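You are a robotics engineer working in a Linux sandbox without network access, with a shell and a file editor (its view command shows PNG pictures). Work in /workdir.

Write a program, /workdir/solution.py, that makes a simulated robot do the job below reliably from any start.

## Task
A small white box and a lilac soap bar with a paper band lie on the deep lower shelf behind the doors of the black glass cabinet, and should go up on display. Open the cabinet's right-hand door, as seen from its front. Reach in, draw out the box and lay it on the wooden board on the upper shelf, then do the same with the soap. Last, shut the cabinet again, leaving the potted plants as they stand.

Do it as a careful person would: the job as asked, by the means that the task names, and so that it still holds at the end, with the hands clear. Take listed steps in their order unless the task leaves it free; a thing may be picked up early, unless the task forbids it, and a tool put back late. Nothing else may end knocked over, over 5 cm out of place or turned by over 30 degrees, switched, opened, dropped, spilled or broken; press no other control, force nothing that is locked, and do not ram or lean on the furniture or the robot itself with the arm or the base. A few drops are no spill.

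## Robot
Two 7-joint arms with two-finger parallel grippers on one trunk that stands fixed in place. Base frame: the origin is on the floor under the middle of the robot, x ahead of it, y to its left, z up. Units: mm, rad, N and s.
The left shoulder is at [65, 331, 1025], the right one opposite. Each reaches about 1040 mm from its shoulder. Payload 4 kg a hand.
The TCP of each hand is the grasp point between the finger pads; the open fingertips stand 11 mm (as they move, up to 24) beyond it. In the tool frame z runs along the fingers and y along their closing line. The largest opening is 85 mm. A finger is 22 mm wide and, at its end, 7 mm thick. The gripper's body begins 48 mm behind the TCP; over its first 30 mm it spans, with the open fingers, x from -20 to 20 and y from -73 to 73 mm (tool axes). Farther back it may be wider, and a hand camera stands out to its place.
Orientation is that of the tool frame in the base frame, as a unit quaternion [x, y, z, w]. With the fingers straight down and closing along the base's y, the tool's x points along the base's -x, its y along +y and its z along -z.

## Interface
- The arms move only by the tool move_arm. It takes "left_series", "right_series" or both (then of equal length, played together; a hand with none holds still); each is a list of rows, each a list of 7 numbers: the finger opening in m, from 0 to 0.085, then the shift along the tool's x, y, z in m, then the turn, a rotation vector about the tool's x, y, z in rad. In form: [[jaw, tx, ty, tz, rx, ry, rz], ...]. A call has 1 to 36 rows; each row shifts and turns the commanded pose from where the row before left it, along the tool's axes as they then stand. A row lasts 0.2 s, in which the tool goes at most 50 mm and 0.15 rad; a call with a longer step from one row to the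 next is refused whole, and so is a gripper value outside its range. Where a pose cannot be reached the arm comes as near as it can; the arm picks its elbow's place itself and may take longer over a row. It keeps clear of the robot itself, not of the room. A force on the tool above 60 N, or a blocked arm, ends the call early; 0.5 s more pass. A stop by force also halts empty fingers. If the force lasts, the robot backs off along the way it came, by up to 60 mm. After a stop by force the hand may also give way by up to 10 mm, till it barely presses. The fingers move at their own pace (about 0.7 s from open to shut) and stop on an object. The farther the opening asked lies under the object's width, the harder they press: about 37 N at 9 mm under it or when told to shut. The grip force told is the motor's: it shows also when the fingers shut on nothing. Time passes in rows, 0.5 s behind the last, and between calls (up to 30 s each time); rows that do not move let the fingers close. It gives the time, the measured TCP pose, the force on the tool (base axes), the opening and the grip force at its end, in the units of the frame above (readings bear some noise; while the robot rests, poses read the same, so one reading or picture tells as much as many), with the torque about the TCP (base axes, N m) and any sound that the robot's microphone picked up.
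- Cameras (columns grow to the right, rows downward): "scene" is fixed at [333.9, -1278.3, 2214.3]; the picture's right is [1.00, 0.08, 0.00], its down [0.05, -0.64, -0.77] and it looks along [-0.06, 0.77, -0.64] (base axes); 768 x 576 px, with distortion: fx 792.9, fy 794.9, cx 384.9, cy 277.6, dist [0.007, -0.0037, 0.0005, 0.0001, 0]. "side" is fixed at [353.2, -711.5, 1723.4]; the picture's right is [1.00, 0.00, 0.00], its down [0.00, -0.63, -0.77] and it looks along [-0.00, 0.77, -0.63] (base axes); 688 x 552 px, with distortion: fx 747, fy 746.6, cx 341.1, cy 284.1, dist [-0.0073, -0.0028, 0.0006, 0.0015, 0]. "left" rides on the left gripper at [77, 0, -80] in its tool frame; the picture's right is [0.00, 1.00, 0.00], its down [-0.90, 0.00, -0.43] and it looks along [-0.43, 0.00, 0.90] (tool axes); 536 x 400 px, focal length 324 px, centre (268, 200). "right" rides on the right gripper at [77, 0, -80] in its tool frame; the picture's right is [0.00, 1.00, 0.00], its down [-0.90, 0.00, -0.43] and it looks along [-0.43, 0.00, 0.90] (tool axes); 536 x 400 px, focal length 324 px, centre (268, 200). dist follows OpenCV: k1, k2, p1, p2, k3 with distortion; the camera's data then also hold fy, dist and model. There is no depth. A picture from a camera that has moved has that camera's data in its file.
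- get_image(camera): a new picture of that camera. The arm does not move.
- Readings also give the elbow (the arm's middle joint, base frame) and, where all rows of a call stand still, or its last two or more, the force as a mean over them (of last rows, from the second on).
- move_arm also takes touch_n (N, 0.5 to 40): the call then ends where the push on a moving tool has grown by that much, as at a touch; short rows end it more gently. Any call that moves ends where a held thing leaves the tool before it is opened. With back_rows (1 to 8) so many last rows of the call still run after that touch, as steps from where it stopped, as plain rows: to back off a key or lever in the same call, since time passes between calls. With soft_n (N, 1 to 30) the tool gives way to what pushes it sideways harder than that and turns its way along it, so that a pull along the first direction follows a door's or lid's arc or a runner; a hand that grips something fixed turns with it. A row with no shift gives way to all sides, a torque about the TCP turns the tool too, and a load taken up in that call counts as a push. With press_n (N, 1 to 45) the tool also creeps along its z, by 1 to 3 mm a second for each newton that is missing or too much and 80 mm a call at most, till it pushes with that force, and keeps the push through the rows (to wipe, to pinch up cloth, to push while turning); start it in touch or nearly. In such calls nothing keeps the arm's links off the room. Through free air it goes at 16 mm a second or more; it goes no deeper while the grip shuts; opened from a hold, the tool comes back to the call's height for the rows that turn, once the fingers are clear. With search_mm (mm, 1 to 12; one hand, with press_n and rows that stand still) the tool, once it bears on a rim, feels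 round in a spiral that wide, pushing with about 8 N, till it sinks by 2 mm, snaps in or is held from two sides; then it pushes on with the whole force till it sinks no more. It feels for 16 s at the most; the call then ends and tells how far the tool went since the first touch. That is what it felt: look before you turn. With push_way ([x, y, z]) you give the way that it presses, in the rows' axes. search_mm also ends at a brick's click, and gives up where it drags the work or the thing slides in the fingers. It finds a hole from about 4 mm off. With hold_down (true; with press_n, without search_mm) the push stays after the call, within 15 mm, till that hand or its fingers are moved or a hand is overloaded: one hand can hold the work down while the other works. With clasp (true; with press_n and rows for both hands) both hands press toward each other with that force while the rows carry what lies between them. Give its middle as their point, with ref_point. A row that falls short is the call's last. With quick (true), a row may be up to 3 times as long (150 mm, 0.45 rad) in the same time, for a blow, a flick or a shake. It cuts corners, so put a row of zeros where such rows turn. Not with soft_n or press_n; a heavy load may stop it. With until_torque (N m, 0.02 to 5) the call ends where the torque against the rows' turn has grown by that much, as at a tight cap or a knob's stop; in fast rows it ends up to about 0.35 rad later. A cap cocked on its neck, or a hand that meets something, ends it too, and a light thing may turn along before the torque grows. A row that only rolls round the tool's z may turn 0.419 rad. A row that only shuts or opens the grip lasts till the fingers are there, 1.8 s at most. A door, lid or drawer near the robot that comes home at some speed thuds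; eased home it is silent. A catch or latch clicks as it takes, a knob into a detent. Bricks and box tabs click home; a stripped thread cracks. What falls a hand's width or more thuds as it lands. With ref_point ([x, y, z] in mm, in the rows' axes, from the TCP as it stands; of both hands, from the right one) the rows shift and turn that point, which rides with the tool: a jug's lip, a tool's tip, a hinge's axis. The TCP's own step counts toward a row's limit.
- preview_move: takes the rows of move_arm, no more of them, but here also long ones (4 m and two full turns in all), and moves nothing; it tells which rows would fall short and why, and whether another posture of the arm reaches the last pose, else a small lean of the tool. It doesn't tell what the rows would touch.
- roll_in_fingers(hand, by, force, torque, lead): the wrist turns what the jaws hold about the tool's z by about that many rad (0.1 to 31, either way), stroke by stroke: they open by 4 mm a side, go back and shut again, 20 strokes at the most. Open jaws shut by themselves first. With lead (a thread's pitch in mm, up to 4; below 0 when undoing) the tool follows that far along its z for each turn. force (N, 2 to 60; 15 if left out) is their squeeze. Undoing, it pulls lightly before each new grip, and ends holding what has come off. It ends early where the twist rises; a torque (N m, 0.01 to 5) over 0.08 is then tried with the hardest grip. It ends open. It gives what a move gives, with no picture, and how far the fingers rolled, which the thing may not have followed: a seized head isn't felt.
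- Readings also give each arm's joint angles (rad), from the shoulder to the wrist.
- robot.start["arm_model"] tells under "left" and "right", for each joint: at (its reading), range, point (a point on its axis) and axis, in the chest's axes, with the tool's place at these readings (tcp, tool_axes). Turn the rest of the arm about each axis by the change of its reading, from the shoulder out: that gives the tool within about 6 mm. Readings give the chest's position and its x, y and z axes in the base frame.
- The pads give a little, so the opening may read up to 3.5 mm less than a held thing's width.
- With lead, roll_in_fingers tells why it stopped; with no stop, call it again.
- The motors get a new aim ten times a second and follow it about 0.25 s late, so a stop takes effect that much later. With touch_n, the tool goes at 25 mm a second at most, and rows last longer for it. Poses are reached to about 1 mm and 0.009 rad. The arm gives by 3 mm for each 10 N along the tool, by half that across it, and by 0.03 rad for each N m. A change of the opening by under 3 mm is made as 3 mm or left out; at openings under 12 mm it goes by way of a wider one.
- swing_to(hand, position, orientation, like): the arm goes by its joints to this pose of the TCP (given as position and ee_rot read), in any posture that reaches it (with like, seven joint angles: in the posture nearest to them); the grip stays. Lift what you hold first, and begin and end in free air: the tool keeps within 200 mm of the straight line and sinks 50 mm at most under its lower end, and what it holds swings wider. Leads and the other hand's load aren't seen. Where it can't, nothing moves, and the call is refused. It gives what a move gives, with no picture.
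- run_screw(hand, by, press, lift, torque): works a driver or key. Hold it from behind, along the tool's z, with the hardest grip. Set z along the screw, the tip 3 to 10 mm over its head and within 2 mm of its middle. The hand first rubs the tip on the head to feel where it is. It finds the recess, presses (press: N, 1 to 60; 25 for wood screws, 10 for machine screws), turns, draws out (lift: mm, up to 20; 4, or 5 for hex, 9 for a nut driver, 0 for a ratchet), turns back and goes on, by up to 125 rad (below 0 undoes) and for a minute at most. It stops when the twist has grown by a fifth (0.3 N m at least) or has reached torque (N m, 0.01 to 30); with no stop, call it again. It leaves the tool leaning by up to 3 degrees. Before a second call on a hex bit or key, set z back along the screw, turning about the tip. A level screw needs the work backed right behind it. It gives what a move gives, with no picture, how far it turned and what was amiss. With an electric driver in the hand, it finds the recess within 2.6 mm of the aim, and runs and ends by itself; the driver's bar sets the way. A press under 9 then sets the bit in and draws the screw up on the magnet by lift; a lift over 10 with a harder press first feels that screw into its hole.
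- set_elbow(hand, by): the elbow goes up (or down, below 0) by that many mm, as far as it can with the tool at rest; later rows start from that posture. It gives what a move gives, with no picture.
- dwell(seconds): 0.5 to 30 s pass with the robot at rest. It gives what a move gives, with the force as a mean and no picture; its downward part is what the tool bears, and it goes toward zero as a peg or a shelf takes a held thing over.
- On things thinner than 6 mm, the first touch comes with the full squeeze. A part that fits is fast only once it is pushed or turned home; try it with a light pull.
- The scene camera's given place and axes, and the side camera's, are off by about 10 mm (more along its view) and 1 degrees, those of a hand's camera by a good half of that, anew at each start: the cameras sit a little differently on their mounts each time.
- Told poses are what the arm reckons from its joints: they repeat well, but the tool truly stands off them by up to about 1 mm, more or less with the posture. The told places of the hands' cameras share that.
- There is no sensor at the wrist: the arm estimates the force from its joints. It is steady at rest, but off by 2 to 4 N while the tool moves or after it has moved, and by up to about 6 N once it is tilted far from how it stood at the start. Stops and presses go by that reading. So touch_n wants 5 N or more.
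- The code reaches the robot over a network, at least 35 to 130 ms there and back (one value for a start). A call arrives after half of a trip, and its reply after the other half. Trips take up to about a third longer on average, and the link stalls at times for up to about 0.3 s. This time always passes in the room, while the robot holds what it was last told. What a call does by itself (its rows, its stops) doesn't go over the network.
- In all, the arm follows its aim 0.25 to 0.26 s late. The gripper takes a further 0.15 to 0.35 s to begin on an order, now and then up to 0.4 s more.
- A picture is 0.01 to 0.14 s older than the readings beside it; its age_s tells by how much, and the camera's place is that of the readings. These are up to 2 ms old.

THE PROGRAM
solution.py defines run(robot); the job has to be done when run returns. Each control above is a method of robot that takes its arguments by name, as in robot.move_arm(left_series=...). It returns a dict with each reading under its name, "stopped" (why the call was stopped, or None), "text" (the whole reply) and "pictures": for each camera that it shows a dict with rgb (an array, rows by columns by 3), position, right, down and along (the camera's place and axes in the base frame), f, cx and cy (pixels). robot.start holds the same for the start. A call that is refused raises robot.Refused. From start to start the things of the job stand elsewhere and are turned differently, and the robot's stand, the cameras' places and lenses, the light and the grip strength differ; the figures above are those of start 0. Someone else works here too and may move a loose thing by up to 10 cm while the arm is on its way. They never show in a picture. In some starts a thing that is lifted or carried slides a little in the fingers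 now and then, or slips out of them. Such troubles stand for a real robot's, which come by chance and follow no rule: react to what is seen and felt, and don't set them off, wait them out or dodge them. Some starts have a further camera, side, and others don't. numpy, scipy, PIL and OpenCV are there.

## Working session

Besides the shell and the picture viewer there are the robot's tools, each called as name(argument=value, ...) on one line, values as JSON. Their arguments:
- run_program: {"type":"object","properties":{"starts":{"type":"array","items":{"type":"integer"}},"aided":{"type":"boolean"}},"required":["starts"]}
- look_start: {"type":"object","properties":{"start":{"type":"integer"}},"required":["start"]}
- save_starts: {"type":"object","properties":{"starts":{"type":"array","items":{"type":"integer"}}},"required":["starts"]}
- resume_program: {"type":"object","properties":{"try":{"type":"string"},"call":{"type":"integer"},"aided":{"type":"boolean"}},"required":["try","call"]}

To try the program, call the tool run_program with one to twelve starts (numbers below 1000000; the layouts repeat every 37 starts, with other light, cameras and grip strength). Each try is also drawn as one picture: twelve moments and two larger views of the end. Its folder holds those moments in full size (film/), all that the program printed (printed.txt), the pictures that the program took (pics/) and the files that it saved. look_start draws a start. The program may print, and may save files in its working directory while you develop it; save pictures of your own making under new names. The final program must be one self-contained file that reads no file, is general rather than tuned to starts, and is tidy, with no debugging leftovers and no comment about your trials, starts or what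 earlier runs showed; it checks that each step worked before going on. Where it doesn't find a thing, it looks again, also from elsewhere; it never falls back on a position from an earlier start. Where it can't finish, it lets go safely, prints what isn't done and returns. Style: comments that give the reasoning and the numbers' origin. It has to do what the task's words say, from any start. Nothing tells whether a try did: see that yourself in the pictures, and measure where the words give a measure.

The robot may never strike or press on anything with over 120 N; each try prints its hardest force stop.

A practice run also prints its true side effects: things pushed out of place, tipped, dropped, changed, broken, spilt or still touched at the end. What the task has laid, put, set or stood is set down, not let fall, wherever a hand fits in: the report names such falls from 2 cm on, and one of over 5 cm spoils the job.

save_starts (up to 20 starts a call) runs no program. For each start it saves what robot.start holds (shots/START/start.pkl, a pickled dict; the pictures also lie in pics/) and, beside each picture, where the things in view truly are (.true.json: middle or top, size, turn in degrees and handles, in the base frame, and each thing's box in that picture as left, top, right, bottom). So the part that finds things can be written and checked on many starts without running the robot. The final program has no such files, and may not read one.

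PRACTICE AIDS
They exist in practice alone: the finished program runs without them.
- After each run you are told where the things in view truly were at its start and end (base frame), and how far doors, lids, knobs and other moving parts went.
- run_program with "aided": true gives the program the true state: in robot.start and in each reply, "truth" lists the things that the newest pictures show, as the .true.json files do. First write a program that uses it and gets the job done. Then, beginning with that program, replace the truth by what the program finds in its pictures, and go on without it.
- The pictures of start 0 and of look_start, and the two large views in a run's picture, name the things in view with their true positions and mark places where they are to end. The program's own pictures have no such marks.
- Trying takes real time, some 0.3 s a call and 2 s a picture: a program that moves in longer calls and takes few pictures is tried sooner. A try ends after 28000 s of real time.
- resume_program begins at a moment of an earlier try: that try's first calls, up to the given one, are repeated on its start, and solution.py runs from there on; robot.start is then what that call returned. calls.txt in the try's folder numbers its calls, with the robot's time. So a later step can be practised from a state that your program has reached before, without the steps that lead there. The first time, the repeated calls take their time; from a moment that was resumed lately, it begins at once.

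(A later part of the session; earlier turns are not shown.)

run_program(starts=[39,45,47,50,58,61], aided=true)

```text
start 39: the program ran to its end; ended at 295 s after 144 calls; force stops 0; side effects: none; picture: runs/026_start39/film.png
truly, at the start (base frame, mm): glass plant cabinet near door middle [529.0, 152.0, 1047.0], turned to 0.0 degrees (shut 0.0, open 105.0); tape refill box middle [764.0, 200.0, 756.0], turned 0.0 degrees; serving board middle [676.0, 115.0, 1056.0], turned -156.0 degrees; lavender soap middle [781.0, 79.0, 756.0], turned -172.0 degrees; glass plant cabinet far door middle [529.0, 488.0, 1047.0], turned to 0.0 degrees (shut 0.0, open 105.0); tiny pilea middle [615.0, 456.0, 1100.0], turned -45.0 degrees; tiny fern middle [710.0, 330.0, 1105.0], turned -43.0 degrees; tiny fern middle [641.0, 576.0, 1107.0], turned 160.0 degrees
truly, at the end (base frame, mm): glass plant cabinet near door middle [529.0, 152.0, 1047.0], turned to -0.0 degrees (shut 0.0, open 105.0); tape refill box middle [639.0, 79.0, 1076.0], turned -4.0 degrees; serving board middle [676.0, 115.0, 1056.0], turned -156.0 degrees; lavender soap middle [719.0, 150.0, 1076.0], turned 162.0 degrees; glass plant cabinet far door middle [529.0, 488.0, 1047.0], turned to 0.0 degrees (shut 0.0, open 105.0); tiny fern middle [641.0, 576.0, 1107.0], turned 160.0 degrees; tiny pilea middle [615.0, 456.0, 1100.0], turned -45.0 degrees; tiny fern middle [710.0, 330.0, 1105.0], turned -43.0 degrees; tiny pothos middle [634.0, 329.0, 795.0], turned 51.0 degrees
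truly, parts that move: glass plant cabinet near door turns from 0 (shut) to 105 (open) degrees: 0 at the start, 0 to 89.9 on the way, -0 at the end; glass plant cabinet far door turns from 0 (shut) to 105 (open) degrees: 0 at the start, 0 to 0 on the way, 0 at the end
STOPPED stopped in row 5 (left hand): the held thing left the tool; the commanded pose is now the measured one [ 2.8  1.1 -2.3]
DROPPED at [218.9 104.2 831.9] stopped in row 5 (left hand): the held thing left the tool; the commanded pose is now the measured one None
DROPPED at [ 154.9  166.8 1121.5] None None
STOPPED stopped in row 12 (left hand): the held thing left the tool; the commanded pose is now the measured one [ 3.6  3.2 -0.5]
DROPPED at [ 159.7  178.1 1119. ] stopped in row 12 (left hand): the held thing left the tool; the commanded pose is now the measured one None
STOPPED stopped in row 2 (left hand): the held thing left the tool; the commanded pose is now the measured one [ 1.4  0.8 -3.1]
DROPPED at [ 155.   174.6 1121.5] stopped in row 2 (left hand): the held thing left the tool; the commanded pose is now the measured one None
Done: box and soap lie on the board, and the door is shut.

start 45: the program ran to its end; ended at 329 s after 132 calls; force stops 0; side effects: none; picture: runs/026_start45/film.png
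truly, at the start (base frame, mm): glass plant cabinet near door middle [529.0, 152.0, 1047.0], turned to 0.0 degrees (shut 0.0, open 105.0); tape refill box middle [814.0, 197.0, 756.0], turned -92.0 degrees; serving board middle [767.0, 144.0, 1056.0], turned 158.0 degrees; lavender soap middle [829.0, 80.0, 756.0], turned -160.0 degrees; glass plant cabinet far door middle [529.0, 488.0, 1047.0], turned to 0.0 degrees (shut 0.0, open 105.0); tiny pilea middle [698.0, 456.0, 1100.0], turned -45.0 degrees; tiny fern middle [793.0, 330.0, 1105.0], turned -43.0 degrees; tiny fern middle [725.0, 576.0, 1107.0], turned 160.0 degrees
truly, at the end (base frame, mm): glass plant cabinet near door middle [529.0, 152.0, 1047.0], turned to 0.0 degrees (shut 0.0, open 105.0); tape refill box middle [804.0, 111.0, 1076.0], turned -172.0 degrees; serving board middle [767.0, 144.0, 1056.0], turned 158.0 degrees; lavender soap middle [712.0, 152.0, 1076.0], turned -102.0 degrees; glass plant cabinet far door middle [529.0, 488.0, 1047.0], turned to 0.0 degrees (shut 0.0, open 105.0); tiny pilea middle [698.0, 456.0, 1100.0], turned -45.0 degrees; tiny fern middle [793.0, 330.0, 1105.0], turned -43.0 degrees
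truly, parts that move: glass plant cabinet near door turns from 0 (shut) to 105 (open) degrees: 0 at the start, 0 to 89.8 on the way, 0 at the end; glass plant cabinet far door turns from 0 (shut) to 105 (open) degrees: 0 at the start, 0 to 0 on the way, 0 at the end
STOPPED stopped in row 3 (left hand): the held thing left the tool; the commanded pose is now the measured one [-0.1  1.8  0.7]
DROPPED at [107.6 248.1 834.6] stopped in row 3 (left hand): the held thing left the tool; the commanded pose is now the measured one None
DROP TEST soap [ 211.  154. 1116.] on box
DROPPED at [ 202.3  155.6 1129.4] None None
Done: box and soap lie on the board, and the door is shut.

start 47: the program ran to its end; ended at 400 s after 174 calls; force stops 0; side effects: none; picture: runs/026_start47/film.png
truly, at the start (base frame, mm): glass plant cabinet near door middle [579.0, -98.0, 1047.0], turned to 0.0 degrees (shut 0.0, open 105.0); tape refill box middle [842.0, -50.0, 756.0], turned 0.0 degrees; serving board middle [818.0, -109.0, 1056.0], turned 16.0 degrees; lavender soap middle [809.0, -135.0, 756.0], turned -150.0 degrees; glass plant cabinet far door middle [579.0, 238.0, 1047.0], turned to 0.0 degrees (shut 0.0, open 105.0); tiny pilea middle [692.0, 206.0, 1100.0], turned -45.0 degrees
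truly, at the end (base frame, mm): glass plant cabinet near door middle [579.0, -98.0, 1047.0], turned to -0.0 degrees (shut 0.0, open 105.0); tape refill box middle [868.0, -125.0, 1076.0], turned 10.0 degrees; serving board middle [819.0, -110.0, 1056.0], turned 16.0 degrees; lavender soap middle [761.0, -105.0, 1076.0], turned -173.0 degrees; glass plant cabinet far door middle [579.0, 238.0, 1047.0], turned to 0.0 degrees (shut 0.0, open 105.0); tiny pilea middle [692.0, 206.0, 1100.0], turned -45.0 degrees; tiny fern middle [719.0, 326.0, 1107.0], turned 160.0 degrees; tiny fern middle [787.0, 80.0, 1105.0], turned -43.0 degrees; tiny pothos middle [711.0, 79.0, 795.0], turned 51.0 degrees; tiny succulent middle [733.0, 327.0, 778.0], turned 7.0 degrees
truly, parts that move: glass plant cabinet near door turns from 0 (shut) to 105 (open) degrees: 0 at the start, 0 to 100.8 on the way, -0 at the end; glass plant cabinet far door turns from 0 (shut) to 105 (open) degrees: 0 at the start, 0 to 0 on the way, 0 at the end
DROP TEST box [ 196.  220. 1098.] on board
DROPPED at [ 176.6  223.  1111.1] None None
DROP TEST soap [ 228.  160. 1116.] on box
DROPPED at [ 219.4  160.6 1128.8] None None
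STOPPED stopped in row 5 (right hand): the held thing left the tool; the commanded pose is now the measured one [-0.3  1.7  2. ]
DROPPED at [ 146.1  160.5 1121.1] stopped in row 5 (right hand): the held thing left the tool; the commanded pose is now the measured one None
Done: box and soap lie on the board, and the door is shut.

start 50: the program ran to its end; ended at 369 s after 154 calls; force stops 0; side effects: soap tipped; picture: runs/026_start50/film.png
truly, at the start (base frame, mm): glass plant cabinet near door middle [529.0, -48.0, 1047.0], turned to 0.0 degrees (shut 0.0, open 105.0); tape refill box middle [821.0, 5.0, 756.0], turned 82.0 degrees; serving board middle [782.0, -49.0, 1056.0], turned 179.0 degrees; lavender soap middle [844.0, -106.0, 756.0], turned 45.0 degrees; glass plant cabinet far door middle [529.0, 288.0, 1047.0], turned to 0.0 degrees (shut 0.0, open 105.0); tiny pilea middle [651.0, 256.0, 1100.0], turned -45.0 degrees; tiny fern middle [677.0, 376.0, 1107.0], turned 160.0 degrees; tiny fern middle [746.0, 130.0, 1105.0], turned -43.0 degrees
truly, at the end (base frame, mm): glass plant cabinet near door middle [529.0, -48.0, 1047.0], turned to -0.0 degrees (shut 0.0, open 105.0); tape refill box middle [825.0, -81.0, 1076.0], turned -8.0 degrees; serving board middle [782.0, -49.0, 1056.0], turned 179.0 degrees; lavender soap middle [713.0, -52.0, 1088.0], turned 94.0 degrees; glass plant cabinet far door middle [529.0, 288.0, 1047.0], turned to 0.0 degrees (shut 0.0, open 105.0); tiny pilea middle [651.0, 256.0, 1100.0], turned -45.0 degrees; tiny fern middle [677.0, 376.0, 1107.0], turned 160.0 degrees; tiny fern middle [746.0, 130.0, 1105.0], turned -43.0 degrees; tiny pothos middle [670.0, 129.0, 795.0], turned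 51.0 degrees; tiny succulent middle [691.0, 377.0, 778.0], turned 7.0 degrees
truly, parts that move: glass plant cabinet near door turns from 0 (shut) to 105 (open) degrees: 0 at the start, 0 to 90.3 on the way, -0 at the end; glass plant cabinet far door turns from 0 (shut) to 105 (open) degrees: 0 at the start, 0 to 0 on the way, 0 at the end
DROP TEST box [ 245.   88. 1098.] on board
DROPPED at [ 235.5   90.  1109.9] None None
DROP TEST soap [ 145.  169. 1098.] on board
DROPPED at [ 137.1  169.5 1111.1] None None
Done: box and soap lie on the board, and the door is shut.

start 58: the program ran to its end; ended at 343 s after 153 calls; force stops 0; side effects: none; picture: runs/026_start58/film.png
truly, at the start (base frame, mm): glass plant cabinet near door middle [529.0, -48.0, 1047.0], turned to 0.0 degrees (shut 0.0, open 105.0); tape refill box middle [805.0, -9.0, 756.0], turned -47.0 degrees; serving board middle [777.0, -41.0, 1056.0], turned 171.0 degrees; lavender soap middle [773.0, -110.0, 756.0], turned 0.0 degrees; glass plant cabinet far door middle [529.0, 288.0, 1047.0], turned to 0.0 degrees (shut 0.0, open 105.0); tiny pilea middle [624.0, 256.0, 1100.0], turned -45.0 degrees; tiny fern middle [650.0, 376.0, 1107.0], turned 160.0 degrees; tiny fern middle [719.0, 130.0, 1105.0], turned -43.0 degrees
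truly, at the end (base frame, mm): glass plant cabinet near door middle [529.0, -48.0, 1047.0], turned to 0.0 degrees (shut 0.0, open 105.0); tape refill box middle [823.0, -18.0, 1076.0], turned -5.0 degrees; serving board middle [777.0, -42.0, 1056.0], turned 172.0 degrees; lavender soap middle [718.0, -57.0, 1076.0], turned 5.0 degrees; glass plant cabinet far door middle [529.0, 288.0, 1047.0], turned to 0.0 degrees (shut 0.0, open 105.0); tiny pilea middle [624.0, 256.0, 1100.0], turned -45.0 degrees; tiny fern middle [719.0, 130.0, 1105.0], turned -43.0 degrees; tiny pothos middle [642.0, 129.0, 795.0], turned 51.0 degrees; tiny fern middle [650.0, 376.0, 1107.0], turned 160.0 degrees
truly, parts that move: glass plant cabinet near door turns from 0 (shut) to 105 (open) degrees: 0 at the start, 0 to 90.2 on the way, 0 at the end; glass plant cabinet far door turns from 0 (shut) to 105 (open) degrees: 0 at the start, 0 to 0 on the way, 0 at the end
DROP TEST box [ 247.  100. 1098.] on board
DROPPED at [ 235.2   99.5 1110.3] None None
STOPPED stopped in row 12 (left hand): the held thing left the tool; the commanded pose is now the measured one [-1.1 -0.7 -1.8]
DROPPED at [ 275.3  186.6 1085.7] stopped in row 12 (left hand): the held thing left the tool; the commanded pose is now the measured one None
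DROP TEST soap [ 236.  186. 1116.] on box
DROPPED at [ 226.3  188.9 1128. ] None None
Done: box and soap lie on the board, and the door is shut.

start 61: the program ran to its end; ended at 256 s after 119 calls; force stops 0; side effects: none; picture: runs/026_start61/film.png
truly, at the start (base frame, mm): glass plant cabinet near door middle [549.0, 199.0, 1047.0], turned to 0.0 degrees (shut 0.0, open 105.0); tape refill box middle [732.0, 462.0, 756.0], turned -156.0 degrees; serving board middle [745.0, 276.0, 1056.0], turned -121.0 degrees; lavender soap middle [791.0, 381.0, 756.0], turned -133.0 degrees; glass plant cabinet far door middle [312.0, 436.0, 1047.0], turned to 0.0 degrees (shut 0.0, open 105.0); tiny pilea middle [430.0, 509.0, 1100.0], turned 0.0 degrees; tiny fern middle [364.0, 613.0, 1107.0], turned -155.0 degrees; tiny pothos middle [533.0, 432.0, 795.0], turned 96.0 degrees
truly, at the end (base frame, mm): glass plant cabinet near door middle [549.0, 199.0, 1047.0], turned to 0.0 degrees (shut 0.0, open 105.0); tape refill box middle [750.0, 328.0, 1076.0], turned -143.0 degrees; serving board middle [746.0, 276.0, 1056.0], turned -121.0 degrees; lavender soap middle [724.0, 228.0, 1076.0], turned -171.0 degrees; glass plant cabinet far door middle [312.0, 436.0, 1047.0], turned to 0.0 degrees (shut 0.0, open 105.0); tiny pilea middle [430.0, 509.0, 1100.0], turned 0.0 degrees; tiny fern middle [587.0, 487.0, 1105.0], turned 2.0 degrees; tiny pothos middle [533.0, 432.0, 795.0], turned 96.0 degrees
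truly, parts that move: glass plant cabinet near door turns from 0 (shut) to 105 (open) degrees: 0 at the start, 0 to 90.1 on the way, 0 at the end; glass plant cabinet far door turns from 0 (shut) to 105 (open) degrees: 0 at the start, 0 to 0 on the way, 0 at the end
DROP TEST box [ 177.  153. 1098.] on board
DROPPED at [ 164.7  156.5 1111.1] None None
DROP TEST soap [ 107.  137. 1098.] on board
DROPPED at [  95.3  140.1 1110.5] None None
Done: box and soap lie on the board, and the door is shut.
```

```bash
cd /workdir; ls; wc -l p?_*.py devjob.py devdrop.py; ls runs | tail -20; cat solution.py
```

```text
__pycache__
allfake.sh
cabm.py
data.py
dev.py
devdrop.py
devjob.py
exp.py
fake.py
feas.py
feas2.py
fitpol.py
fitpol2.py
kin.py
kin0.py
lay.py
log.pkl
looks.py
mont.py
moved.sh
old
ortho.py
p1_kin.py
p2_world.py
p3_plan.py
p4_body.py
p5_sight.py
p6_door.py
p7_things.py
p8_shelf.py
pics
replay.py
runs
shots
show.py
solution.py
start0
t_cab.py
t_door.py
t_fake.py
t_map.py
t_moved.py
t_pad.py
t_plan.py
t_things.py
tab.py
tab.txt
tmp
v1.py
v2.py
v3.py
v4.py
viz.py
   202 p1_kin.py
   130 p2_world.py
   121 p3_plan.py
   189 p4_body.py
   338 p5_sight.py
   230 p6_door.py
   165 p7_things.py
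   435 p8_shelf.py
    45 devjob.py
    22 devdrop.py
  1877 total
024_start49
024_start51
024_start52
024_start53
024_start54
024_start56
024_start57
024_start59
025_start41
025_start43
025_start46
025_start56
025_start57
025_start63
026_start39
026_start45
026_start47
026_start50
026_start58
026_start61
import sys;sys.path.insert(0,'/workdir')
from devdrop import run
```

```bash
cd /workdir; cat p1_kin.py p2_world.py
```

```text
import numpy as np
from scipy.spatial.transform import Rotation


def unit(v):
    v = np.asarray(v, float)
    return v / np.linalg.norm(v, axis=-1, keepdims=True)


def turn(rotvec):
    return Rotation.from_rotvec(rotvec).as_matrix()


def about_z(angle):
    c, s = np.cos(angle), np.sin(angle)
    return np.array([[c, -s, 0.0], [s, c, 0.0], [0.0, 0.0, 1.0]])


def tool_axes(z, x):
    """Tool frame (columns x, y, z) with the fingers along z and the camera toward x."""
    z = unit(z)
    x = unit(np.asarray(x, float) - z * np.dot(x, z))
    return np.stack([x, np.cross(z, x), z], axis=1)


def aimed(heading, pitch, up=1.0):
    """Tool frames with a level closing line; the camera rides above (up = 1) or below (up = -1) the fingers."""
    heading, pitch, up = np.broadcast_arrays(heading, pitch, up)
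    z = np.stack([np.cos(heading) * np.cos(pitch), np.sin(heading) * np.cos(pitch), -np.sin(pitch)], axis=-1)
    y = np.stack([np.sin(heading), -np.cos(heading), 0.0 * heading], axis=-1) * up[..., None]
    return np.stack([np.cross(y, z), y, z], axis=-1)


def level(heading):
    return np.stack([np.cos(heading), np.sin(heading), 0.0 * heading], axis=-1)


def straight(start, end, step=20.0):
    """Tool poses from one pose (left out) to another, or to several, at most step mm or step / 400 rad apart."""
    rotvec = Rotation.from_matrix(start[1].T @ end[1]).as_rotvec()
    count = int(max(np.linalg.norm(end[0] - start[0], axis=-1).max(), 400 * np.linalg.norm(rotvec, axis=-1).max()) / step) + 1
    share = np.arange(1, count + 1)[:, None] / count
    turns = share * rotvec[..., None, :]
    return start[0] + share * (end[0] - start[0])[..., None, :], start[1] @ turn(turns.reshape(-1, 3)).reshape(turns.shape + (3,))


def wrap(angle, period=2 * np.pi):
    return (angle + period / 2) % period - period / 2


HAND_BALLS = [(0, 0, -128, 42), (0, 0, -100, 41), (0, 18, -72, 28), (0, -18, -72, 28),
              (77, 0, -80, 24), (52, 0, -100, 14), (-45, 0, -95, 26), (-45, 0, -115, 22),
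              (55, 22, -162, 22), (55, -22, -162, 22), (72, 28, -162, 18), (72, -28, -162, 18), (72, 0, -162, 18)]
WRIST_BALLS = [(0, 0, -169, 42), (0, 0, -203, 41), (0, 0, -237, 43), (0, 0, -271, 45), (0, 0, -309.5, 54)]


def tip_reach(opening):
    return np.sqrt(57.0 ** 2 - (opening / 2 - 6.5) ** 2) - 33.2


def finger_points(opening):
    """Points (..., n, 3) on the edges of the last 40 mm of both fingers, in the tool frame."""
    x, side, outer, back = (a.ravel() for a in np.meshgrid([-11, 11], [-1, 1], [0, 1], np.arange(0, 41, 5.0)))
    opening = np.asarray(opening, float)[..., None]
    y = side * (opening / 2 + outer * (7 + 0.3 * np.maximum(back - 6, 0)))
    return np.stack([x + 0 * y, y, tip_reach(opening) - back], axis=-1)


def finger_balls(opening):
    half, reach = opening / 2, tip_reach(opening)
    balls = []
    for side in (-1, 1):
        for x in (-6, 6):
            balls.append((x, side * (half + 3.5), reach - 5, 6))
            balls.append((x, side * (half + 3.5), reach - 16, 7))
        balls.append((0, side * (half + 9), reach - 32, 15))
        balls.append((0, side * (half + 14), reach - 52, 20))
        balls.append((0, side * (half * 0.5 + 32), -66, 22))
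    return balls


class Arm:
    def __init__(self, start, hand):
        model = start["arm_model"][hand]
        points, axes = np.array(model["point"], float), unit(model["axis"])
        tcp, tool = np.array(model["tcp"], float), np.array(model["tool_axes"], float).T
        for i in range(7):
            back = turn(-axes[i] * model["at"][i])
            points[i + 1:] = (points[i + 1:] - points[i]) @ back.T + points[i]
            axes[i + 1:] = axes[i + 1:] @ back.T
            tcp, tool = back @ (tcp - points[i]) + points[i], back @ tool
        chest = np.array(start["chest position"], float)
        self.hand, self.points, self.axes = hand, points + chest, axes
        self.tcp, self.tool = tcp + chest, Rotation.from_matrix(tool).as_matrix()
        self.low, self.high = (np.array(model["range"]) + [0.05, -0.05]).T
        self.easy_low, self.easy_high = self.low + 0.22, self.high - 0.22
        self.skew = np.array([np.cross(np.eye(3), a) for a in axes])
        self.shoulder = np.r_[self.points[0, :2], self.points[1, 2]]
        self.wrist_back = np.linalg.norm(self.tcp - self.points[5])
        p, up = self.points, np.array([0.0, 0.0, 1.0])
        side = np.array([0.0, np.sign(p[2, 1] - p[1, 1]), 0.0])
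        balls = [(0, p[0] - up * d, 52) for d in (120, 70, 20)]
        balls += [(1, p[0] + up * d, 50) for d in (30, 80)]
        for link, joint, radius, half in ((2, 1, 50, 24), (3, 3, 50, 26), (5, 5, 40, 16)):
            balls += [(link, p[joint] + side * s * half, radius) for s in (-1, 1)]
        balls += [(2 + (d >= 0), p[2] + up * d + side * abs(d) / 7, 52) for d in (-155, -105, -55, 0, 55, 105, 155)]
        balls += [(4, p[4] + up * d - side * s, r) for d, s, r in
                  ((-155, 18, 51), (-110, 11, 49), (-70, 5, 46), (-35, 0, 42), (0, 0, 40), (35, 0, 42), (68, 0, 44))]
        balls += [(6, p[5] + up * d, r) for d, r in ((38, 45), (72, 43), (106, 41), (140, 42))]
        self.ball_link = np.array([b[0] for b in balls])
        self.ball_at = np.array([b[1] for b in balls])
        self.ball_radius = np.array([b[2] for b in balls], float)

    def links(self, q):
        """Turn and shift of the links 0..7 against the stretched arm, for joint angles q (n, 7)."""
        q = np.atleast_2d(q)
        rot, shift = np.empty((len(q), 8, 3, 3)), np.empty((len(q), 8, 3))
        rot[:, 0], shift[:, 0] = np.eye(3), 0.0
        sin, cos = np.sin(q)[:, :, None, None], np.cos(q)[:, :, None, None]
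        steps = np.eye(3) + sin * self.skew + (1 - cos) * (self.skew @ self.skew)
        for i in range(7):
            rot[:, i + 1] = rot[:, i] @ steps[:, i]
            shift[:, i + 1] = shift[:, i] + (rot[:, i] - rot[:, i + 1]) @ self.points[i]
        return rot, shift

    def pose(self, q):
        rot, shift = self.links(q)
        position, axes = rot[:, 7] @ self.tcp + shift[:, 7], rot[:, 7] @ self.tool
        return (position, axes) if np.ndim(q) > 1 else (position[0], axes[0])

    def jacobian(self, q):
        rot, shift = self.links(q)
        position, tool = rot[:, 7] @ self.tcp + shift[:, 7], rot[:, 7] @ self.tool
        axes = np.einsum("nkij,kj->nki", rot[:, :7], self.axes)
        points = np.einsum("nkij,kj->nki", rot[:, :7], self.points) + shift[:, :7]
        rows = np.concatenate([np.cross(axes, position[:, None] - points), 300 * axes], axis=2)
        return position, tool, rows.transpose(0, 2, 1)

    def easy(self, q):
        return np.all((q > self.easy_low) & (q < self.easy_high), axis=-1)

    def elbow(self, q):
        rot, shift = self.links(q)
        return rot[:, 3] @ self.points[3] + shift[:, 3]

    def refine(self, q, position, axes, rounds=5):
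        q = np.array(np.atleast_2d(q), float)
        for i in range(rounds + 1):
            at, tool, jac = self.jacobian(q)
            miss = np.concatenate([position - at, 150 * np.cross(tool, np.broadcast_to(axes, tool.shape), axis=1).sum(axis=2)], axis=1)
            if i == rounds or np.abs(miss).max() < 0.1:
                break
            step = jac.transpose(0, 2, 1) @ np.linalg.solve(jac @ jac.transpose(0, 2, 1) + 9 * np.eye(6), miss[:, :, None])
            q += np.clip(step[:, :, 0], -0.3, 0.3)
        good = (np.linalg.norm(miss, axis=1) < 0.5) & (np.einsum("nij,nij->n", tool, np.broadcast_to(axes, tool.shape)) > 2.9)
        return q, good & np.all((q >= self.low) & (q <= self.high), axis=1)

    def track(self, q, positions, axes):
        """Postures (n, steps, 7) that arms starting at q (n, 7) take along tool poses, and whether they follow."""
        path, follows = [], []
        for k in range(positions.shape[-2]):
            q, good = self.refine(q, positions[..., k, :], axes[..., k, :, :], 3)
            path.append(q)
            follows.append(good)
        return np.stack(path, axis=1), np.stack(follows, axis=1)

    def postures(self, position, axes, count=36):
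        """All postures (n, 7) for a tool pose: the elbow goes round the shoulder-wrist line in count steps."""
        upper, fore = self.points[3, 2] - self.points[1, 2], self.points[5, 2] - self.points[3, 2]
        line = position - axes[:, 2] * self.wrist_back - self.shoulder
        span = np.linalg.norm(line)
        bend = (span ** 2 - upper ** 2 - fore ** 2) / (2 * upper * fore)
        if not np.cos(self.high[3]) < bend < np.cos(0.2):
            return np.empty((0, 7))
        bend, line = np.arccos(bend), line / span
        lean = np.arctan2(fore * np.sin(bend), upper + fore * np.cos(bend))
        ring = tool_axes(line, [0.01, 0.0, 1.0])
        swivel = np.arange(count)[:, None] * 2 * np.pi / count
        out = np.cos(swivel) * ring[:, 0] + np.sin(swivel) * ring[:, 1]
        z = np.cos(lean) * line + np.sin(lean) * out
        x = np.sin(lean) * line - np.cos(lean) * out
        upper_rot = np.stack([x, np.cross(z, x), z], axis=2)
        wrist_rot = (upper_rot @ turn([0, bend, 0])).transpose(0, 2, 1) @ axes @ self.tool.T

        def euler(m, flip):
            return np.stack([np.arctan2(flip * m[:, 1, 2], flip * m[:, 0, 2]), flip * np.arccos(np.clip(m[:, 2, 2], -1, 1)),
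                             np.arctan2(flip * m[:, 2, 1], -flip * m[:, 2, 0])], axis=1)

        q = np.concatenate([np.c_[euler(upper_rot, a), np.full(count, bend), euler(wrist_rot, b)]
                            for a in (1, -1) for b in (1, -1)]) * np.sign(self.axes.sum(axis=1))
        q = q[np.all((q > self.low - 0.05) & (q < self.high + 0.05), axis=1)]
        if not len(q):
            return q
        q, good = self.refine(q, position, axes)
        return q[good]

    def balls(self, q, hand_balls):
        rot, shift = self.links(q)
        arm = np.einsum("nkij,kj->nki", rot[:, self.ball_link], self.ball_at) + shift[:, self.ball_link]
        local = hand_balls[:, :3] @ self.tool.T + self.tcp
        hand = local @ rot[:, 7].transpose(0, 2, 1) + shift[:, 7, None]
        return np.concatenate([arm, hand], axis=1), np.r_[self.ball_radius, hand_balls[:, 3]]
from p1_kin import *

LOWER, UPPER, BOARD_TOP = 743.0, 1049.0, 1063.0
HANDLE = np.array([-30.0, 324.0, 1058.0])

STAND = np.array([
    [(3, -28, 710), (420, 700, 743)],
    [(3, -28, 0), (420, 700, 325)],
    *([(8, 336 - half, 0), (32, 336 + half, 448 - 0.26 * half)] for half in range(56, 337, 56)),
    [(3, -28, 0), (38, 2, 743)],
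    [(3, 670, 0), (38, 700, 743)],
    [(0, 420, 415), (10, 655, 715)],
], float)
CASE = np.array([
    [(3, -28, 743), (420, 0, 1423)],
    [(400, -28, 743), (420, 700, 1423)],
    [(-2, -30, 1351), (425, 702, 1423)],
    [(44, 0, 1041), (400, 672, 1049)],
    [(52, 60, 1031), (84, 672, 1049)],
    [(-4, 336, 743), (15, 700, 1351)],
    [(-36, 342, 995), (0, 354, 1121)],
    [(3, 672, 743), (420, 700, 1423)],
    [(60, 410, 743), (400, 700, 870)],
    [(140, 290, 1049), (400, 700, 1170)],
    [(60, 400, 1049), (140, 700, 1170)],
], float)
POT_ZONE = np.array([[(75, 295, 743), (240, 410, 850)]], float)
POT = np.array([[(-40, -22, 743), (40, 22, 850)], [(-22, -40, 743), (22, 40, 850)]], float)
ROOM = np.array([
    [(-2000, 900, 0), (500, 1200, 2500)],
    [(10, 785, 0), (500, 1200, 2500)],
    [(-2000, 500, 0), (-790, 1000, 1100)],
    [(-260, -520, 0), (130, -140, 830)],
    [(-620, 700, 1560), (-360, 1000, 2500)],
    [(-2000, -900, 0), (-980, 500, 2500)],
], float)
MONSTERA = np.array([
    [(-400, 100, 1690), (400, 700, 2200)],
    [(-170, 210, 1490), (60, 390, 1690)],
    [(0, 100, 1423), (400, 560, 1690)],
], float)
DOOR = np.array([[(-4, 0, 743), (15, 336, 1351)]], float)
NEAR_HANDLE = np.array([[(-36, 318, 995), (0, 330, 1121)]], float)
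TRUNK = np.array([
    [(-92, -452, 685), (172, 452, 741)],
    [(-100, -100, 0), (100, 100, 700)],
    [(-85, -35, 740), (-15, 35, 1500)],
    [(-100, -110, 1460), (75, 110, 1640)],
], float)


class Frame:
    def __init__(self, x, y, yaw):
        self.origin, self.yaw, self.rot = np.array([x, y, 0.0]), yaw, about_z(yaw)

    def to_base(self, points):
        return np.asarray(points, float) @ self.rot.T + self.origin

    def from_base(self, points):
        return (np.asarray(points, float) - self.origin) @ self.rot

    def turned(self, angle, at=(0.0, 0.0, 0.0)):
        return Frame(*self.to_base(at)[:2], self.yaw + angle)


def box_distance(points, boxes):
    points, boxes = points.astype(np.float32), boxes.astype(np.float32)
    middle, half = boxes.mean(axis=1), (boxes[:, 1] - boxes[:, 0]) / 2
    outside, inside = 0.0, -np.inf
    for k in range(3):
        gap = np.abs(points[..., k] - middle[:, k].reshape((-1,) + (1,) * (points.ndim - 1))) - half[:, k].reshape((-1,) + (1,) * (points.ndim - 1))
        outside, inside = outside + np.maximum(gap, 0) ** 2, np.maximum(inside, gap)
    return (np.sqrt(outside) + np.minimum(inside, 0)).min(axis=0)


def block_distance(points, centre, yaw, size):
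    """Distance of points (..., n, 3) from level blocks (...), below zero inside."""
    x, y, z = np.moveaxis(points - centre[..., None, :], -1, 0)
    cos, sin = np.cos(yaw)[..., None], np.sin(yaw)[..., None]
    gaps = np.abs([cos * x + sin * y, cos * y - sin * x, z]) - size.reshape((3,) + (1,) * x.ndim) / 2
    return (np.linalg.norm(np.maximum(gaps, 0), axis=0) + np.minimum(gaps.max(axis=0), 0)).min(axis=-1)


def outline(centre, yaw, size):
    """Points (..., 16, 3) round level blocks, at half height."""
    ring = np.array([(x, y) for x in np.linspace(-1, 1, 5) for y in np.linspace(-1, 1, 5) if max(abs(x), abs(y)) == 1]) * size[:2] / 2
    return centre[..., None, :] + ring[:, :1] * level(yaw)[..., None, :] + ring[:, 1:] * level(yaw + np.pi / 2)[..., None, :]


def ball_distance(a, radius_a, b, radius_b):
    squared = (a * a).sum(-1)[..., :, None] + (b * b).sum(-1)[..., None, :] - 2 * a @ np.swapaxes(b, -1, -2)
    return (np.sqrt(np.maximum(squared, 0)) - radius_a[:, None] - radius_b).min(axis=(-1, -2))


class Space:
    """The room that one arm has, with everything else standing still."""

    def __init__(self, arm, solids, other_balls, opening=85.0, load=(), touchable=()):
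        self.arm, self.solids, self.other, self.touchable = arm, solids, other_balls, touchable
        self.hand = np.array(HAND_BALLS + finger_balls(opening) + list(load), float)
        self.body_count = len(arm.ball_link) + len(HAND_BALLS)
        links = np.r_[arm.ball_link, np.full(len(self.hand), 7)]
        self.moving, self.far, self.near = links >= 2, links >= 5, links <= 2
        self.near[np.flatnonzero(links == 3)[2:4]] = True
        self.hand_only, self.fore = links == 7, np.flatnonzero(links == 4)[:4]

    def bar_way(self, q, ahead, now):
        """Something unknown has stopped the arm at q on its way to ahead: fence off what lies just before it, but for where it is now."""
        (at, next_at, now_at), radius = self.arm.balls(np.array([q, ahead, now]), self.hand)
        fence = at + unit(next_at - at + 1e-9) * (radius[:, None] + 4)
        outside = np.all(np.linalg.norm(fence[:, None] - np.r_[at, now_at], axis=2) > np.r_[radius, radius + 3], axis=1)
        fence = fence[outside & (np.linalg.norm(next_at - at, axis=1) > 2)]
        self.other = np.vstack([self.other[0], fence]), np.r_[self.other[1], np.zeros(len(fence))]

    def clearance(self, q):
        q = np.atleast_2d(q)
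        if q.ndim > 2 or not len(q):
            return self.clearance(q.reshape(-1, 7)).reshape(q.shape[:-1]) if q.size else np.empty(q.shape[:-1])
        if len(q) > 400:
            return np.concatenate([self.clearance(q[i:i + 400]) for i in range(0, len(q), 400)])
        at, radius = self.arm.balls(q, self.hand)
        moving, size = at[:, self.moving], radius[self.moving]
        room = (box_distance(moving, TRUNK) - size).min(axis=1)
        for frame, boxes in self.solids:
            room = np.minimum(room, (box_distance(frame.from_base(moving), boxes) - size).min(axis=1))
        for frame, boxes in self.touchable:
            body = slice(5, self.body_count)
            room = np.minimum(room, (box_distance(frame.from_base(at[:, body]), boxes) - radius[body]).min(axis=1))
        room = np.minimum(room, ball_distance(moving, size, *self.other))
        return np.minimum(room, ball_distance(at[:, self.far], radius[self.far], at[:, self.near], radius[self.near]))
```

```bash
cd /workdir; cat p3_plan.py p4_body.py
```

```text
from p2_world import *

# How far (mm) the arm's outer parts go, roughly, for one rad of each joint.
LEVER = np.array([600.0, 700.0, 450.0, 550.0, 300.0, 330.0, 200.0])
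ELBOW_CALL = 700.0


def sweep(a, b):
    return np.linalg.norm((b - a) * LEVER, axis=-1)


def sweeps(a, b):
    a, b = a * LEVER, b * LEVER
    return np.sqrt(np.maximum((a * a).sum(1)[:, None] + (b * b).sum(1) - 2 * a @ b.T, 0))


def room_asked(q, ends, ends_room, margin):
    """A path keeps its margin, but for a funnel round an end that has less."""
    way = sweeps(q, ends)
    return np.minimum(margin, np.maximum(ends_room - 3.0 + 0.06 * way, np.minimum(ends_room - 3.0 + 0.15 * way, 3.0)).min(axis=1))


class Tree:
    def __init__(self, roots, costs):
        self.q, self.cost = np.array(roots), np.array(costs, float)
        self.parent, self.by_elbow = np.full(len(roots), -1), np.zeros(len(roots), bool)

    def add(self, node, line, by_elbow):
        count = len(self.q)
        length = np.cumsum(sweep(np.vstack([self.q[node], line[:-1]]), line))
        self.cost = np.r_[self.cost, self.cost[node] + length + ELBOW_CALL * (by_elbow and not self.by_elbow[node])]
        self.q, self.by_elbow = np.vstack([self.q, line]), np.r_[self.by_elbow, np.full(len(line), by_elbow)]
        self.parent = np.r_[self.parent, node, count + np.arange(len(line) - 1)]
        return len(self.q) - 1

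    def branch(self, node):
        nodes = [node]
        while self.parent[nodes[-1]] >= 0:
            nodes.append(self.parent[nodes[-1]])
        return nodes


class Search:
    def __init__(self, space, start, goals, margin, rng, costs=None, loose=False):
        self.space, self.arm, self.margin, self.rng = space, space.arm, margin, rng
        self.trees = Tree([start], [0.0]), Tree(goals, np.zeros(len(goals)) if costs is None else costs)
        self.ends = np.vstack([start, goals])
        self.ends_room = space.clearance(self.ends)
        self.low, self.high = (self.arm.low, self.arm.high) if loose else (self.arm.easy_low, self.arm.easy_high)
        self.weakest = min(12.0 if loose else 30.0, 0.8 * np.linalg.svd(self.arm.jacobian(start)[2][0])[1][5])

    def grow(self, tree, nodes, aims, by_elbow, steps):
        nodes, alive = np.array(nodes), np.arange(len(nodes))
        arrived, lines, q = np.zeros(len(nodes), bool), [[] for _ in nodes], tree.q[nodes]
        for _ in range(0, steps, 6):
            if not len(alive):
                break
            block, sound, moving = [q], [], []
            for _ in range(6):
                _, strength, ways = np.linalg.svd(self.arm.jacobian(q)[2])
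                gap = aims[alive] - q
                idle = ways[:, 6] * (ways[:, 6] * gap).sum(axis=1, keepdims=True)
                step = idle if by_elbow else gap - idle
                size = sweep(0, step)
                q = q + step * np.minimum(1, 26 / (size[:, None] + 1e-9))
                easy = ((q > self.low) | (step > 0)) & ((q < self.high) | (step < 0))
                block.append(q)
                sound.append(easy.all(axis=1) & (strength[:, 5] > self.weakest))
                moving.append(size > 5)
            block, sound, moving = np.stack(block, axis=1), np.stack(sound, axis=1), np.stack(moving, axis=1)
            if by_elbow:
                moves = np.diff(self.arm.elbow(block.reshape(-1, 7)).reshape(len(alive), 7, 3), axis=1)
                sound &= np.abs(moves[..., 2]) > 0.22 * np.linalg.norm(moves, axis=2)
            good = np.logical_and.accumulate(sound & moving, axis=1)
            if good.any():
                states = block[:, 1:][good]
                good[good] = self.space.clearance(states) >= room_asked(states, self.ends, self.ends_room, self.margin)
            for k, count in enumerate(np.logical_and.accumulate(good, axis=1).sum(axis=1)):
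                lines[alive[k]].extend(block[k, 1:count + 1])
                arrived[alive[k]] = count < 6 and not moving[k, count]
            alive, q = alive[good.all(axis=1)], q[good.all(axis=1)]
        for k, line in enumerate(lines):
            if len(line) > by_elbow:
                nodes[k] = tree.add(nodes[k], np.array(line), by_elbow)
        return nodes, arrived

    def join(self, side, nodes, targets):
        tree, other = self.trees[side], self.trees[1 - side]
        joins = []
        for by_elbow in (False, True, False):
            nodes, arrived = self.grow(tree, nodes, other.q[targets], by_elbow, 150)
            gaps = sweeps(tree.q[nodes], other.q) if len(nodes) else np.empty((0, 1))
            met = gaps.min(axis=1) < 35
            for node, gap in zip(nodes[met], gaps[met]):
                pair = node, int(np.argmin(gap))
                joins.append((tree.cost[pair[0]] + other.cost[pair[1]],) + (pair[::-1] if side else pair))
            nodes, targets = nodes[arrived & ~met], targets[arrived & ~met]
        return joins

    def run(self, rounds):
        first, goals = self.trees[0].q[0], self.trees[1]
        distance = sweep(goals.q, first) + goals.cost
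        near = np.argsort(distance * self.rng.uniform(1, 1.4, len(distance)))[:20]
        joins = self.join(0, np.zeros(len(near), int), near)
        for i in range(rounds):
            if joins and min(joins)[0] < (1.2 + 0.02 * i) * distance.min() + 20 * i + 100:
                break
            side = i % 2
            tree, other = self.trees[side], self.trees[1 - side]
            aims = tree.q[self.rng.integers(len(tree.q), size=24)] + self.rng.normal(size=(24, 7)) * self.rng.uniform(40, 300, (24, 1)) / LEVER
            aims[::4] = self.rng.uniform(self.low, self.high, (6, 7))
            aims = np.clip(aims, self.low, self.high)
            nodes = np.argmin(sweeps(aims, tree.q) + 0.3 * tree.cost, axis=1)
            nodes = np.r_[self.grow(tree, nodes[:18], aims[:18], False, 18)[0], self.grow(tree, nodes[18:], aims[18:], True, 18)[0]]
            joins += self.join(side, nodes, np.argmin(sweeps(tree.q[nodes], other.q) + self.rng.uniform(0.1, 0.9, (24, 1)) * other.cost, axis=1))
        self.rounds = i
        if not joins:
            return None
        (ahead, behind), (self.cost, a, b) = self.trees, min(joins)
        a, b = ahead.branch(a)[::-1], behind.branch(b)
        return np.vstack([ahead.q[a], behind.q[b]]), np.r_[ahead.by_elbow[a], False, behind.by_elbow[b[:-1]]]
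from p3_plan import *


class Stuck(Exception):
    pass


class Dropped(Exception):
    pass


def thinned(count, most):
    """At most so many numbers below count: the first ones all, the later ones ever more sparsely."""
    return np.unique(np.geomspace(1, count, most).astype(int) - 1) if count else np.zeros(0, int)


class Body:
    def __init__(self, robot):
        self.robot, self.now, self.rng = robot, robot.start, np.random.default_rng(1)
        self.arms = {hand: Arm(robot.start, hand) for hand in ("left", "right")}
        self.jaw = {hand: float(min(85.0, self.width(hand))) for hand in self.arms}
        self.aim = {hand: self.pose(hand) for hand in self.arms}
        self.held, self.stops = None, 0
        self.log = []  #DEV

    def joints(self, hand):
        return np.array(self.now[hand + "_joint angles"], float)

    def pose(self, hand):
        return np.array(self.now[hand + "_position"], float), Rotation.from_quat(self.now[hand + "_ee_rot"]).as_matrix()

    def force(self, hand):
        return np.array(self.now[hand + "_ft_force"], float)

    def width(self, hand):
        return self.now[hand + "_width"]

    def squeeze(self, hand):
        return self.now[hand + "_grasp_force"]

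    def balls(self, hand, q=None):
        q = self.joints(hand) if q is None else q
        at, radius = self.arms[hand].balls(q, np.array(HAND_BALLS + finger_balls(self.jaw[hand]), float))
        return at.reshape(-1, 3), np.tile(radius, len(at))

    def send(self, hand, positions, axes, loaded=False, **options):
        """One call through tool poses; tells why it was stopped, or None."""
        at, tool = self.aim[hand]
        at, tool = np.vstack([at, positions]), np.concatenate([[tool], axes])
        shifts = np.einsum("nji,nj->ni", tool[:-1], np.diff(at, axis=0)) / 1000
        turns = Rotation.from_matrix(tool[:-1].transpose(0, 2, 1) @ tool[1:]).as_rotvec()
        rows = np.c_[np.full(len(shifts), self.jaw[hand] / 1000), shifts, turns]
        before = self.joints(hand)  #DEV
        self.now = self.robot.move_arm(**{hand + "_series": rows.tolist()}, **options)
        self.log.append((hand, before, positions, axes, self.joints(hand), self.now["stopped"], self.pose(hand)))  #DEV
        if self.now["stopped"]: print("STOPPED", self.now["stopped"], self.force(hand))  #DEV
        here, turned = self.pose(hand)
        astray = np.linalg.norm(here - at[-1]) > 2.0 or Rotation.from_matrix(turned.T @ tool[-1]).magnitude() > 0.015
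        self.aim[hand] = (here, turned) if self.now["stopped"] or astray and not loaded else (at[-1], tool[-1])
        if self.held and hand == self.held.hand and not self.holds(hand, self.held.width):
            raise Dropped
        return self.now["stopped"]

    def holds(self, hand, width):
        return self.squeeze(hand) > 3 and width - 4 < self.width(hand) < width + 8

    def glide(self, hand, positions, axes, step=20.0, **options):
        """Straight lines through tool poses, step mm in a row."""
        poses = [self.aim[hand]] + list(zip(positions, axes))
        at, tool = map(np.concatenate, zip(*(straight(a, b, step) for a, b in zip(poses, poses[1:]))))
        for i in range(0, len(at), 36):
            if self.send(hand, at[i:i + 36], tool[i:i + 36], **options):
                break
        return self.now["stopped"]

    def shift(self, hand, by, step=20.0, **options):
        return self.glide(hand, [self.aim[hand][0] + by], [self.aim[hand][1]], step, **options)

    def grip(self, hand, opening):
        self.jaw[hand] = float(opening)
        self.now = self.robot.move_arm(**{hand + "_series": [[self.jaw[hand] / 1000] + [0.0] * 6]})
        return self.width(hand)

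    def paced(self, space, line):
        """Postures, one for each row, along a line of postures: slow in tight places and round corners."""
        at, tool = space.arm.pose(line)
        steps = np.diff(line, axis=0)
        turns = Rotation.from_matrix(tool[:-1].transpose(0, 2, 1) @ tool[1:]).magnitude()
        ways = unit(steps * LEVER + 1e-9)
        corners = np.arccos(np.clip((ways[1:] * ways[:-1]).sum(axis=1), -1, 1))
        rows = np.max([np.linalg.norm(np.diff(at, axis=0), axis=1) / np.clip(space.clearance(line[1:]) + 8, 20, 42),
                       turns / 0.115, np.abs(steps).max(axis=1) / 0.14], axis=0)
        rows = np.r_[0, np.cumsum(rows + 0.4 * (np.r_[corners, 0] + np.r_[0, corners]))]
        marks = np.linspace(0, rows[-1], int(rows[-1]) + 2)[1:]
        return np.stack([np.interp(marks, rows, line[:, i]) for i in range(7)], axis=1)

    def back_off(self, space, line):
        """After a stop on a line of postures: go back by three rows, and keep later paths off the spot."""
        arm = space.arm
        self.stops += 1
        if self.stops > 6:
            raise Stuck("the arms keep being stopped")
        row = int(np.argmin(sweep(line, self.joints(arm.hand))))
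        self.glide(arm.hand, *arm.pose(line[row::-1][:4]), 30)
        space.bar_way(line[row], line[min(row + 2, len(line) - 1)], self.joints(arm.hand))

    def follow(self, space, path, by_elbow):
        """Go along a planned path; False where the arm has left it."""
        arm, hand = space.arm, space.arm.hand
        for part in np.split(np.arange(1, len(path)), np.flatnonzero(np.diff(by_elbow[1:])) + 1):
            if by_elbow[part[0]]:
                rise = arm.elbow(path[part[-1]])[0, 2] - arm.elbow(self.joints(hand))[0, 2]
                self.now = self.robot.set_elbow(hand=hand, by=float(rise + 2.5 * np.sign(rise)))
                print("   elbow %.0f miss %.0f" % (rise, sweep(self.joints(hand), path[part[-1]])))  #DEV
                if sweep(self.joints(hand), path[part[-1]]) > 60:
                    return False
                continue
            rows = self.paced(space, path[part[0] - 1:part[-1] + 1])
            while len(rows):
                count = 24 if arm.easy(np.vstack([self.joints(hand), rows[:24]])).all() else 5
                line = np.vstack([self.joints(hand), rows[:count]])
                if self.glide(hand, *arm.pose(line[1:]), 49):
                    self.back_off(space, line)
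                    return False
                if sweep(self.joints(hand), rows[:count][-1]) > 60:
                    print("   rows", len(rows[:count]), "miss %.0f" % sweep(self.joints(hand), rows[:count][-1]), (self.joints(hand) - rows[:count][-1]).round(2), self.joints(hand).round(2))  #DEV
                    return False
                rows = rows[count:]
        return True

    def search(self, space, goals, costs, margin):
        free = space.clearance(goals) > -3
        if not free.any():
            return None
        goals, costs = goals[free], None if costs is None else costs[free]
        for share, rounds, loose in ((1.0, 100, False), (0.7, 150, False), (0.7, 300, False), (0.5, 600, True)):
            search = Search(space, self.joints(space.arm.hand), goals, margin * share, self.rng, costs, loose)
            plan = search.run(rounds)
            if plan:
                print("  path", space.arm.hand, "share", share, "rounds", search.rounds, "cost %.0f" % search.cost, "t %.1f" % self.now["t"])  #DEV
                return plan
            print("  no path", space.arm.hand, "share", share, "goals", len(goals), "ends", search.ends_room[:6].round())  #DEV
        return None

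    def travel(self, space, goals, costs=None, margin=30.0):
        """Bring an arm to one of the postures; gives its number, or None where no way is found."""
        for _ in range(8):
            plan = self.search(space, goals, costs, margin)
            if plan is None:
                break
            if self.follow(space, *plan):
                return int(np.argmin(sweep(goals, plan[0][-1])))
        return None

    def able(self, space, q, positions, axes, room):
        """Which postures q (n, 7) can go through the tool poses, off their joint limits and with so much room."""
        if not len(q):
            return np.zeros(0, bool)
        path, follows = space.arm.track(q, positions, axes)
        good = (follows & space.arm.easy(path)).all(axis=1)
        good[good] = (space.clearance(path[good]) >= room).all(axis=1)
        return good

    def entries(self, space, positions, axes, room):
        """Postures at the first of the tool poses from which the arm can go through the rest."""
        q = space.arm.postures(positions[0], axes[0], 48)
        return q[self.able(space, q, positions, axes, room)]

    def reach(self, space, positions, axes, work=None, room=8.0, margin=22.0):
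        """Bring the tool to the beginning of one of several strokes (n, poses), the earlier the better.

        Gives its number, or None. A straight line is taken where it will do."""
        if not len(positions):
            return None
        arm, hand, work = space.arm, space.arm.hand, work or space
        here = self.joints(hand)
        lines, follows = arm.track(np.tile(here, (len(positions), 1)), *straight(arm.pose(here), (positions[:, 0], axes[:, 0]), 12))
        for k in np.flatnonzero((follows & arm.easy(lines)).all(axis=1) & self.able(work, lines[:, -1], positions, axes, room)):
            line = np.vstack([here, lines[k]])
            rooms = space.clearance(line)
            if np.all(rooms >= room_asked(line, line[[0, -1]], rooms[[0, -1]], 0.7 * margin)):
                if self.follow(space, line, np.zeros(len(line), bool)):
                    return k
                break
        tried = thinned(len(positions), 24)
        goals = [self.entries(work, positions[k], axes[k], room) for k in tried]
        rank = np.repeat(np.arange(len(goals)), [len(q) for q in goals])
        k = self.travel(space, np.concatenate(goals), 300.0 * rank / len(goals), margin)
        return None if k is None else tried[rank[k]]
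```

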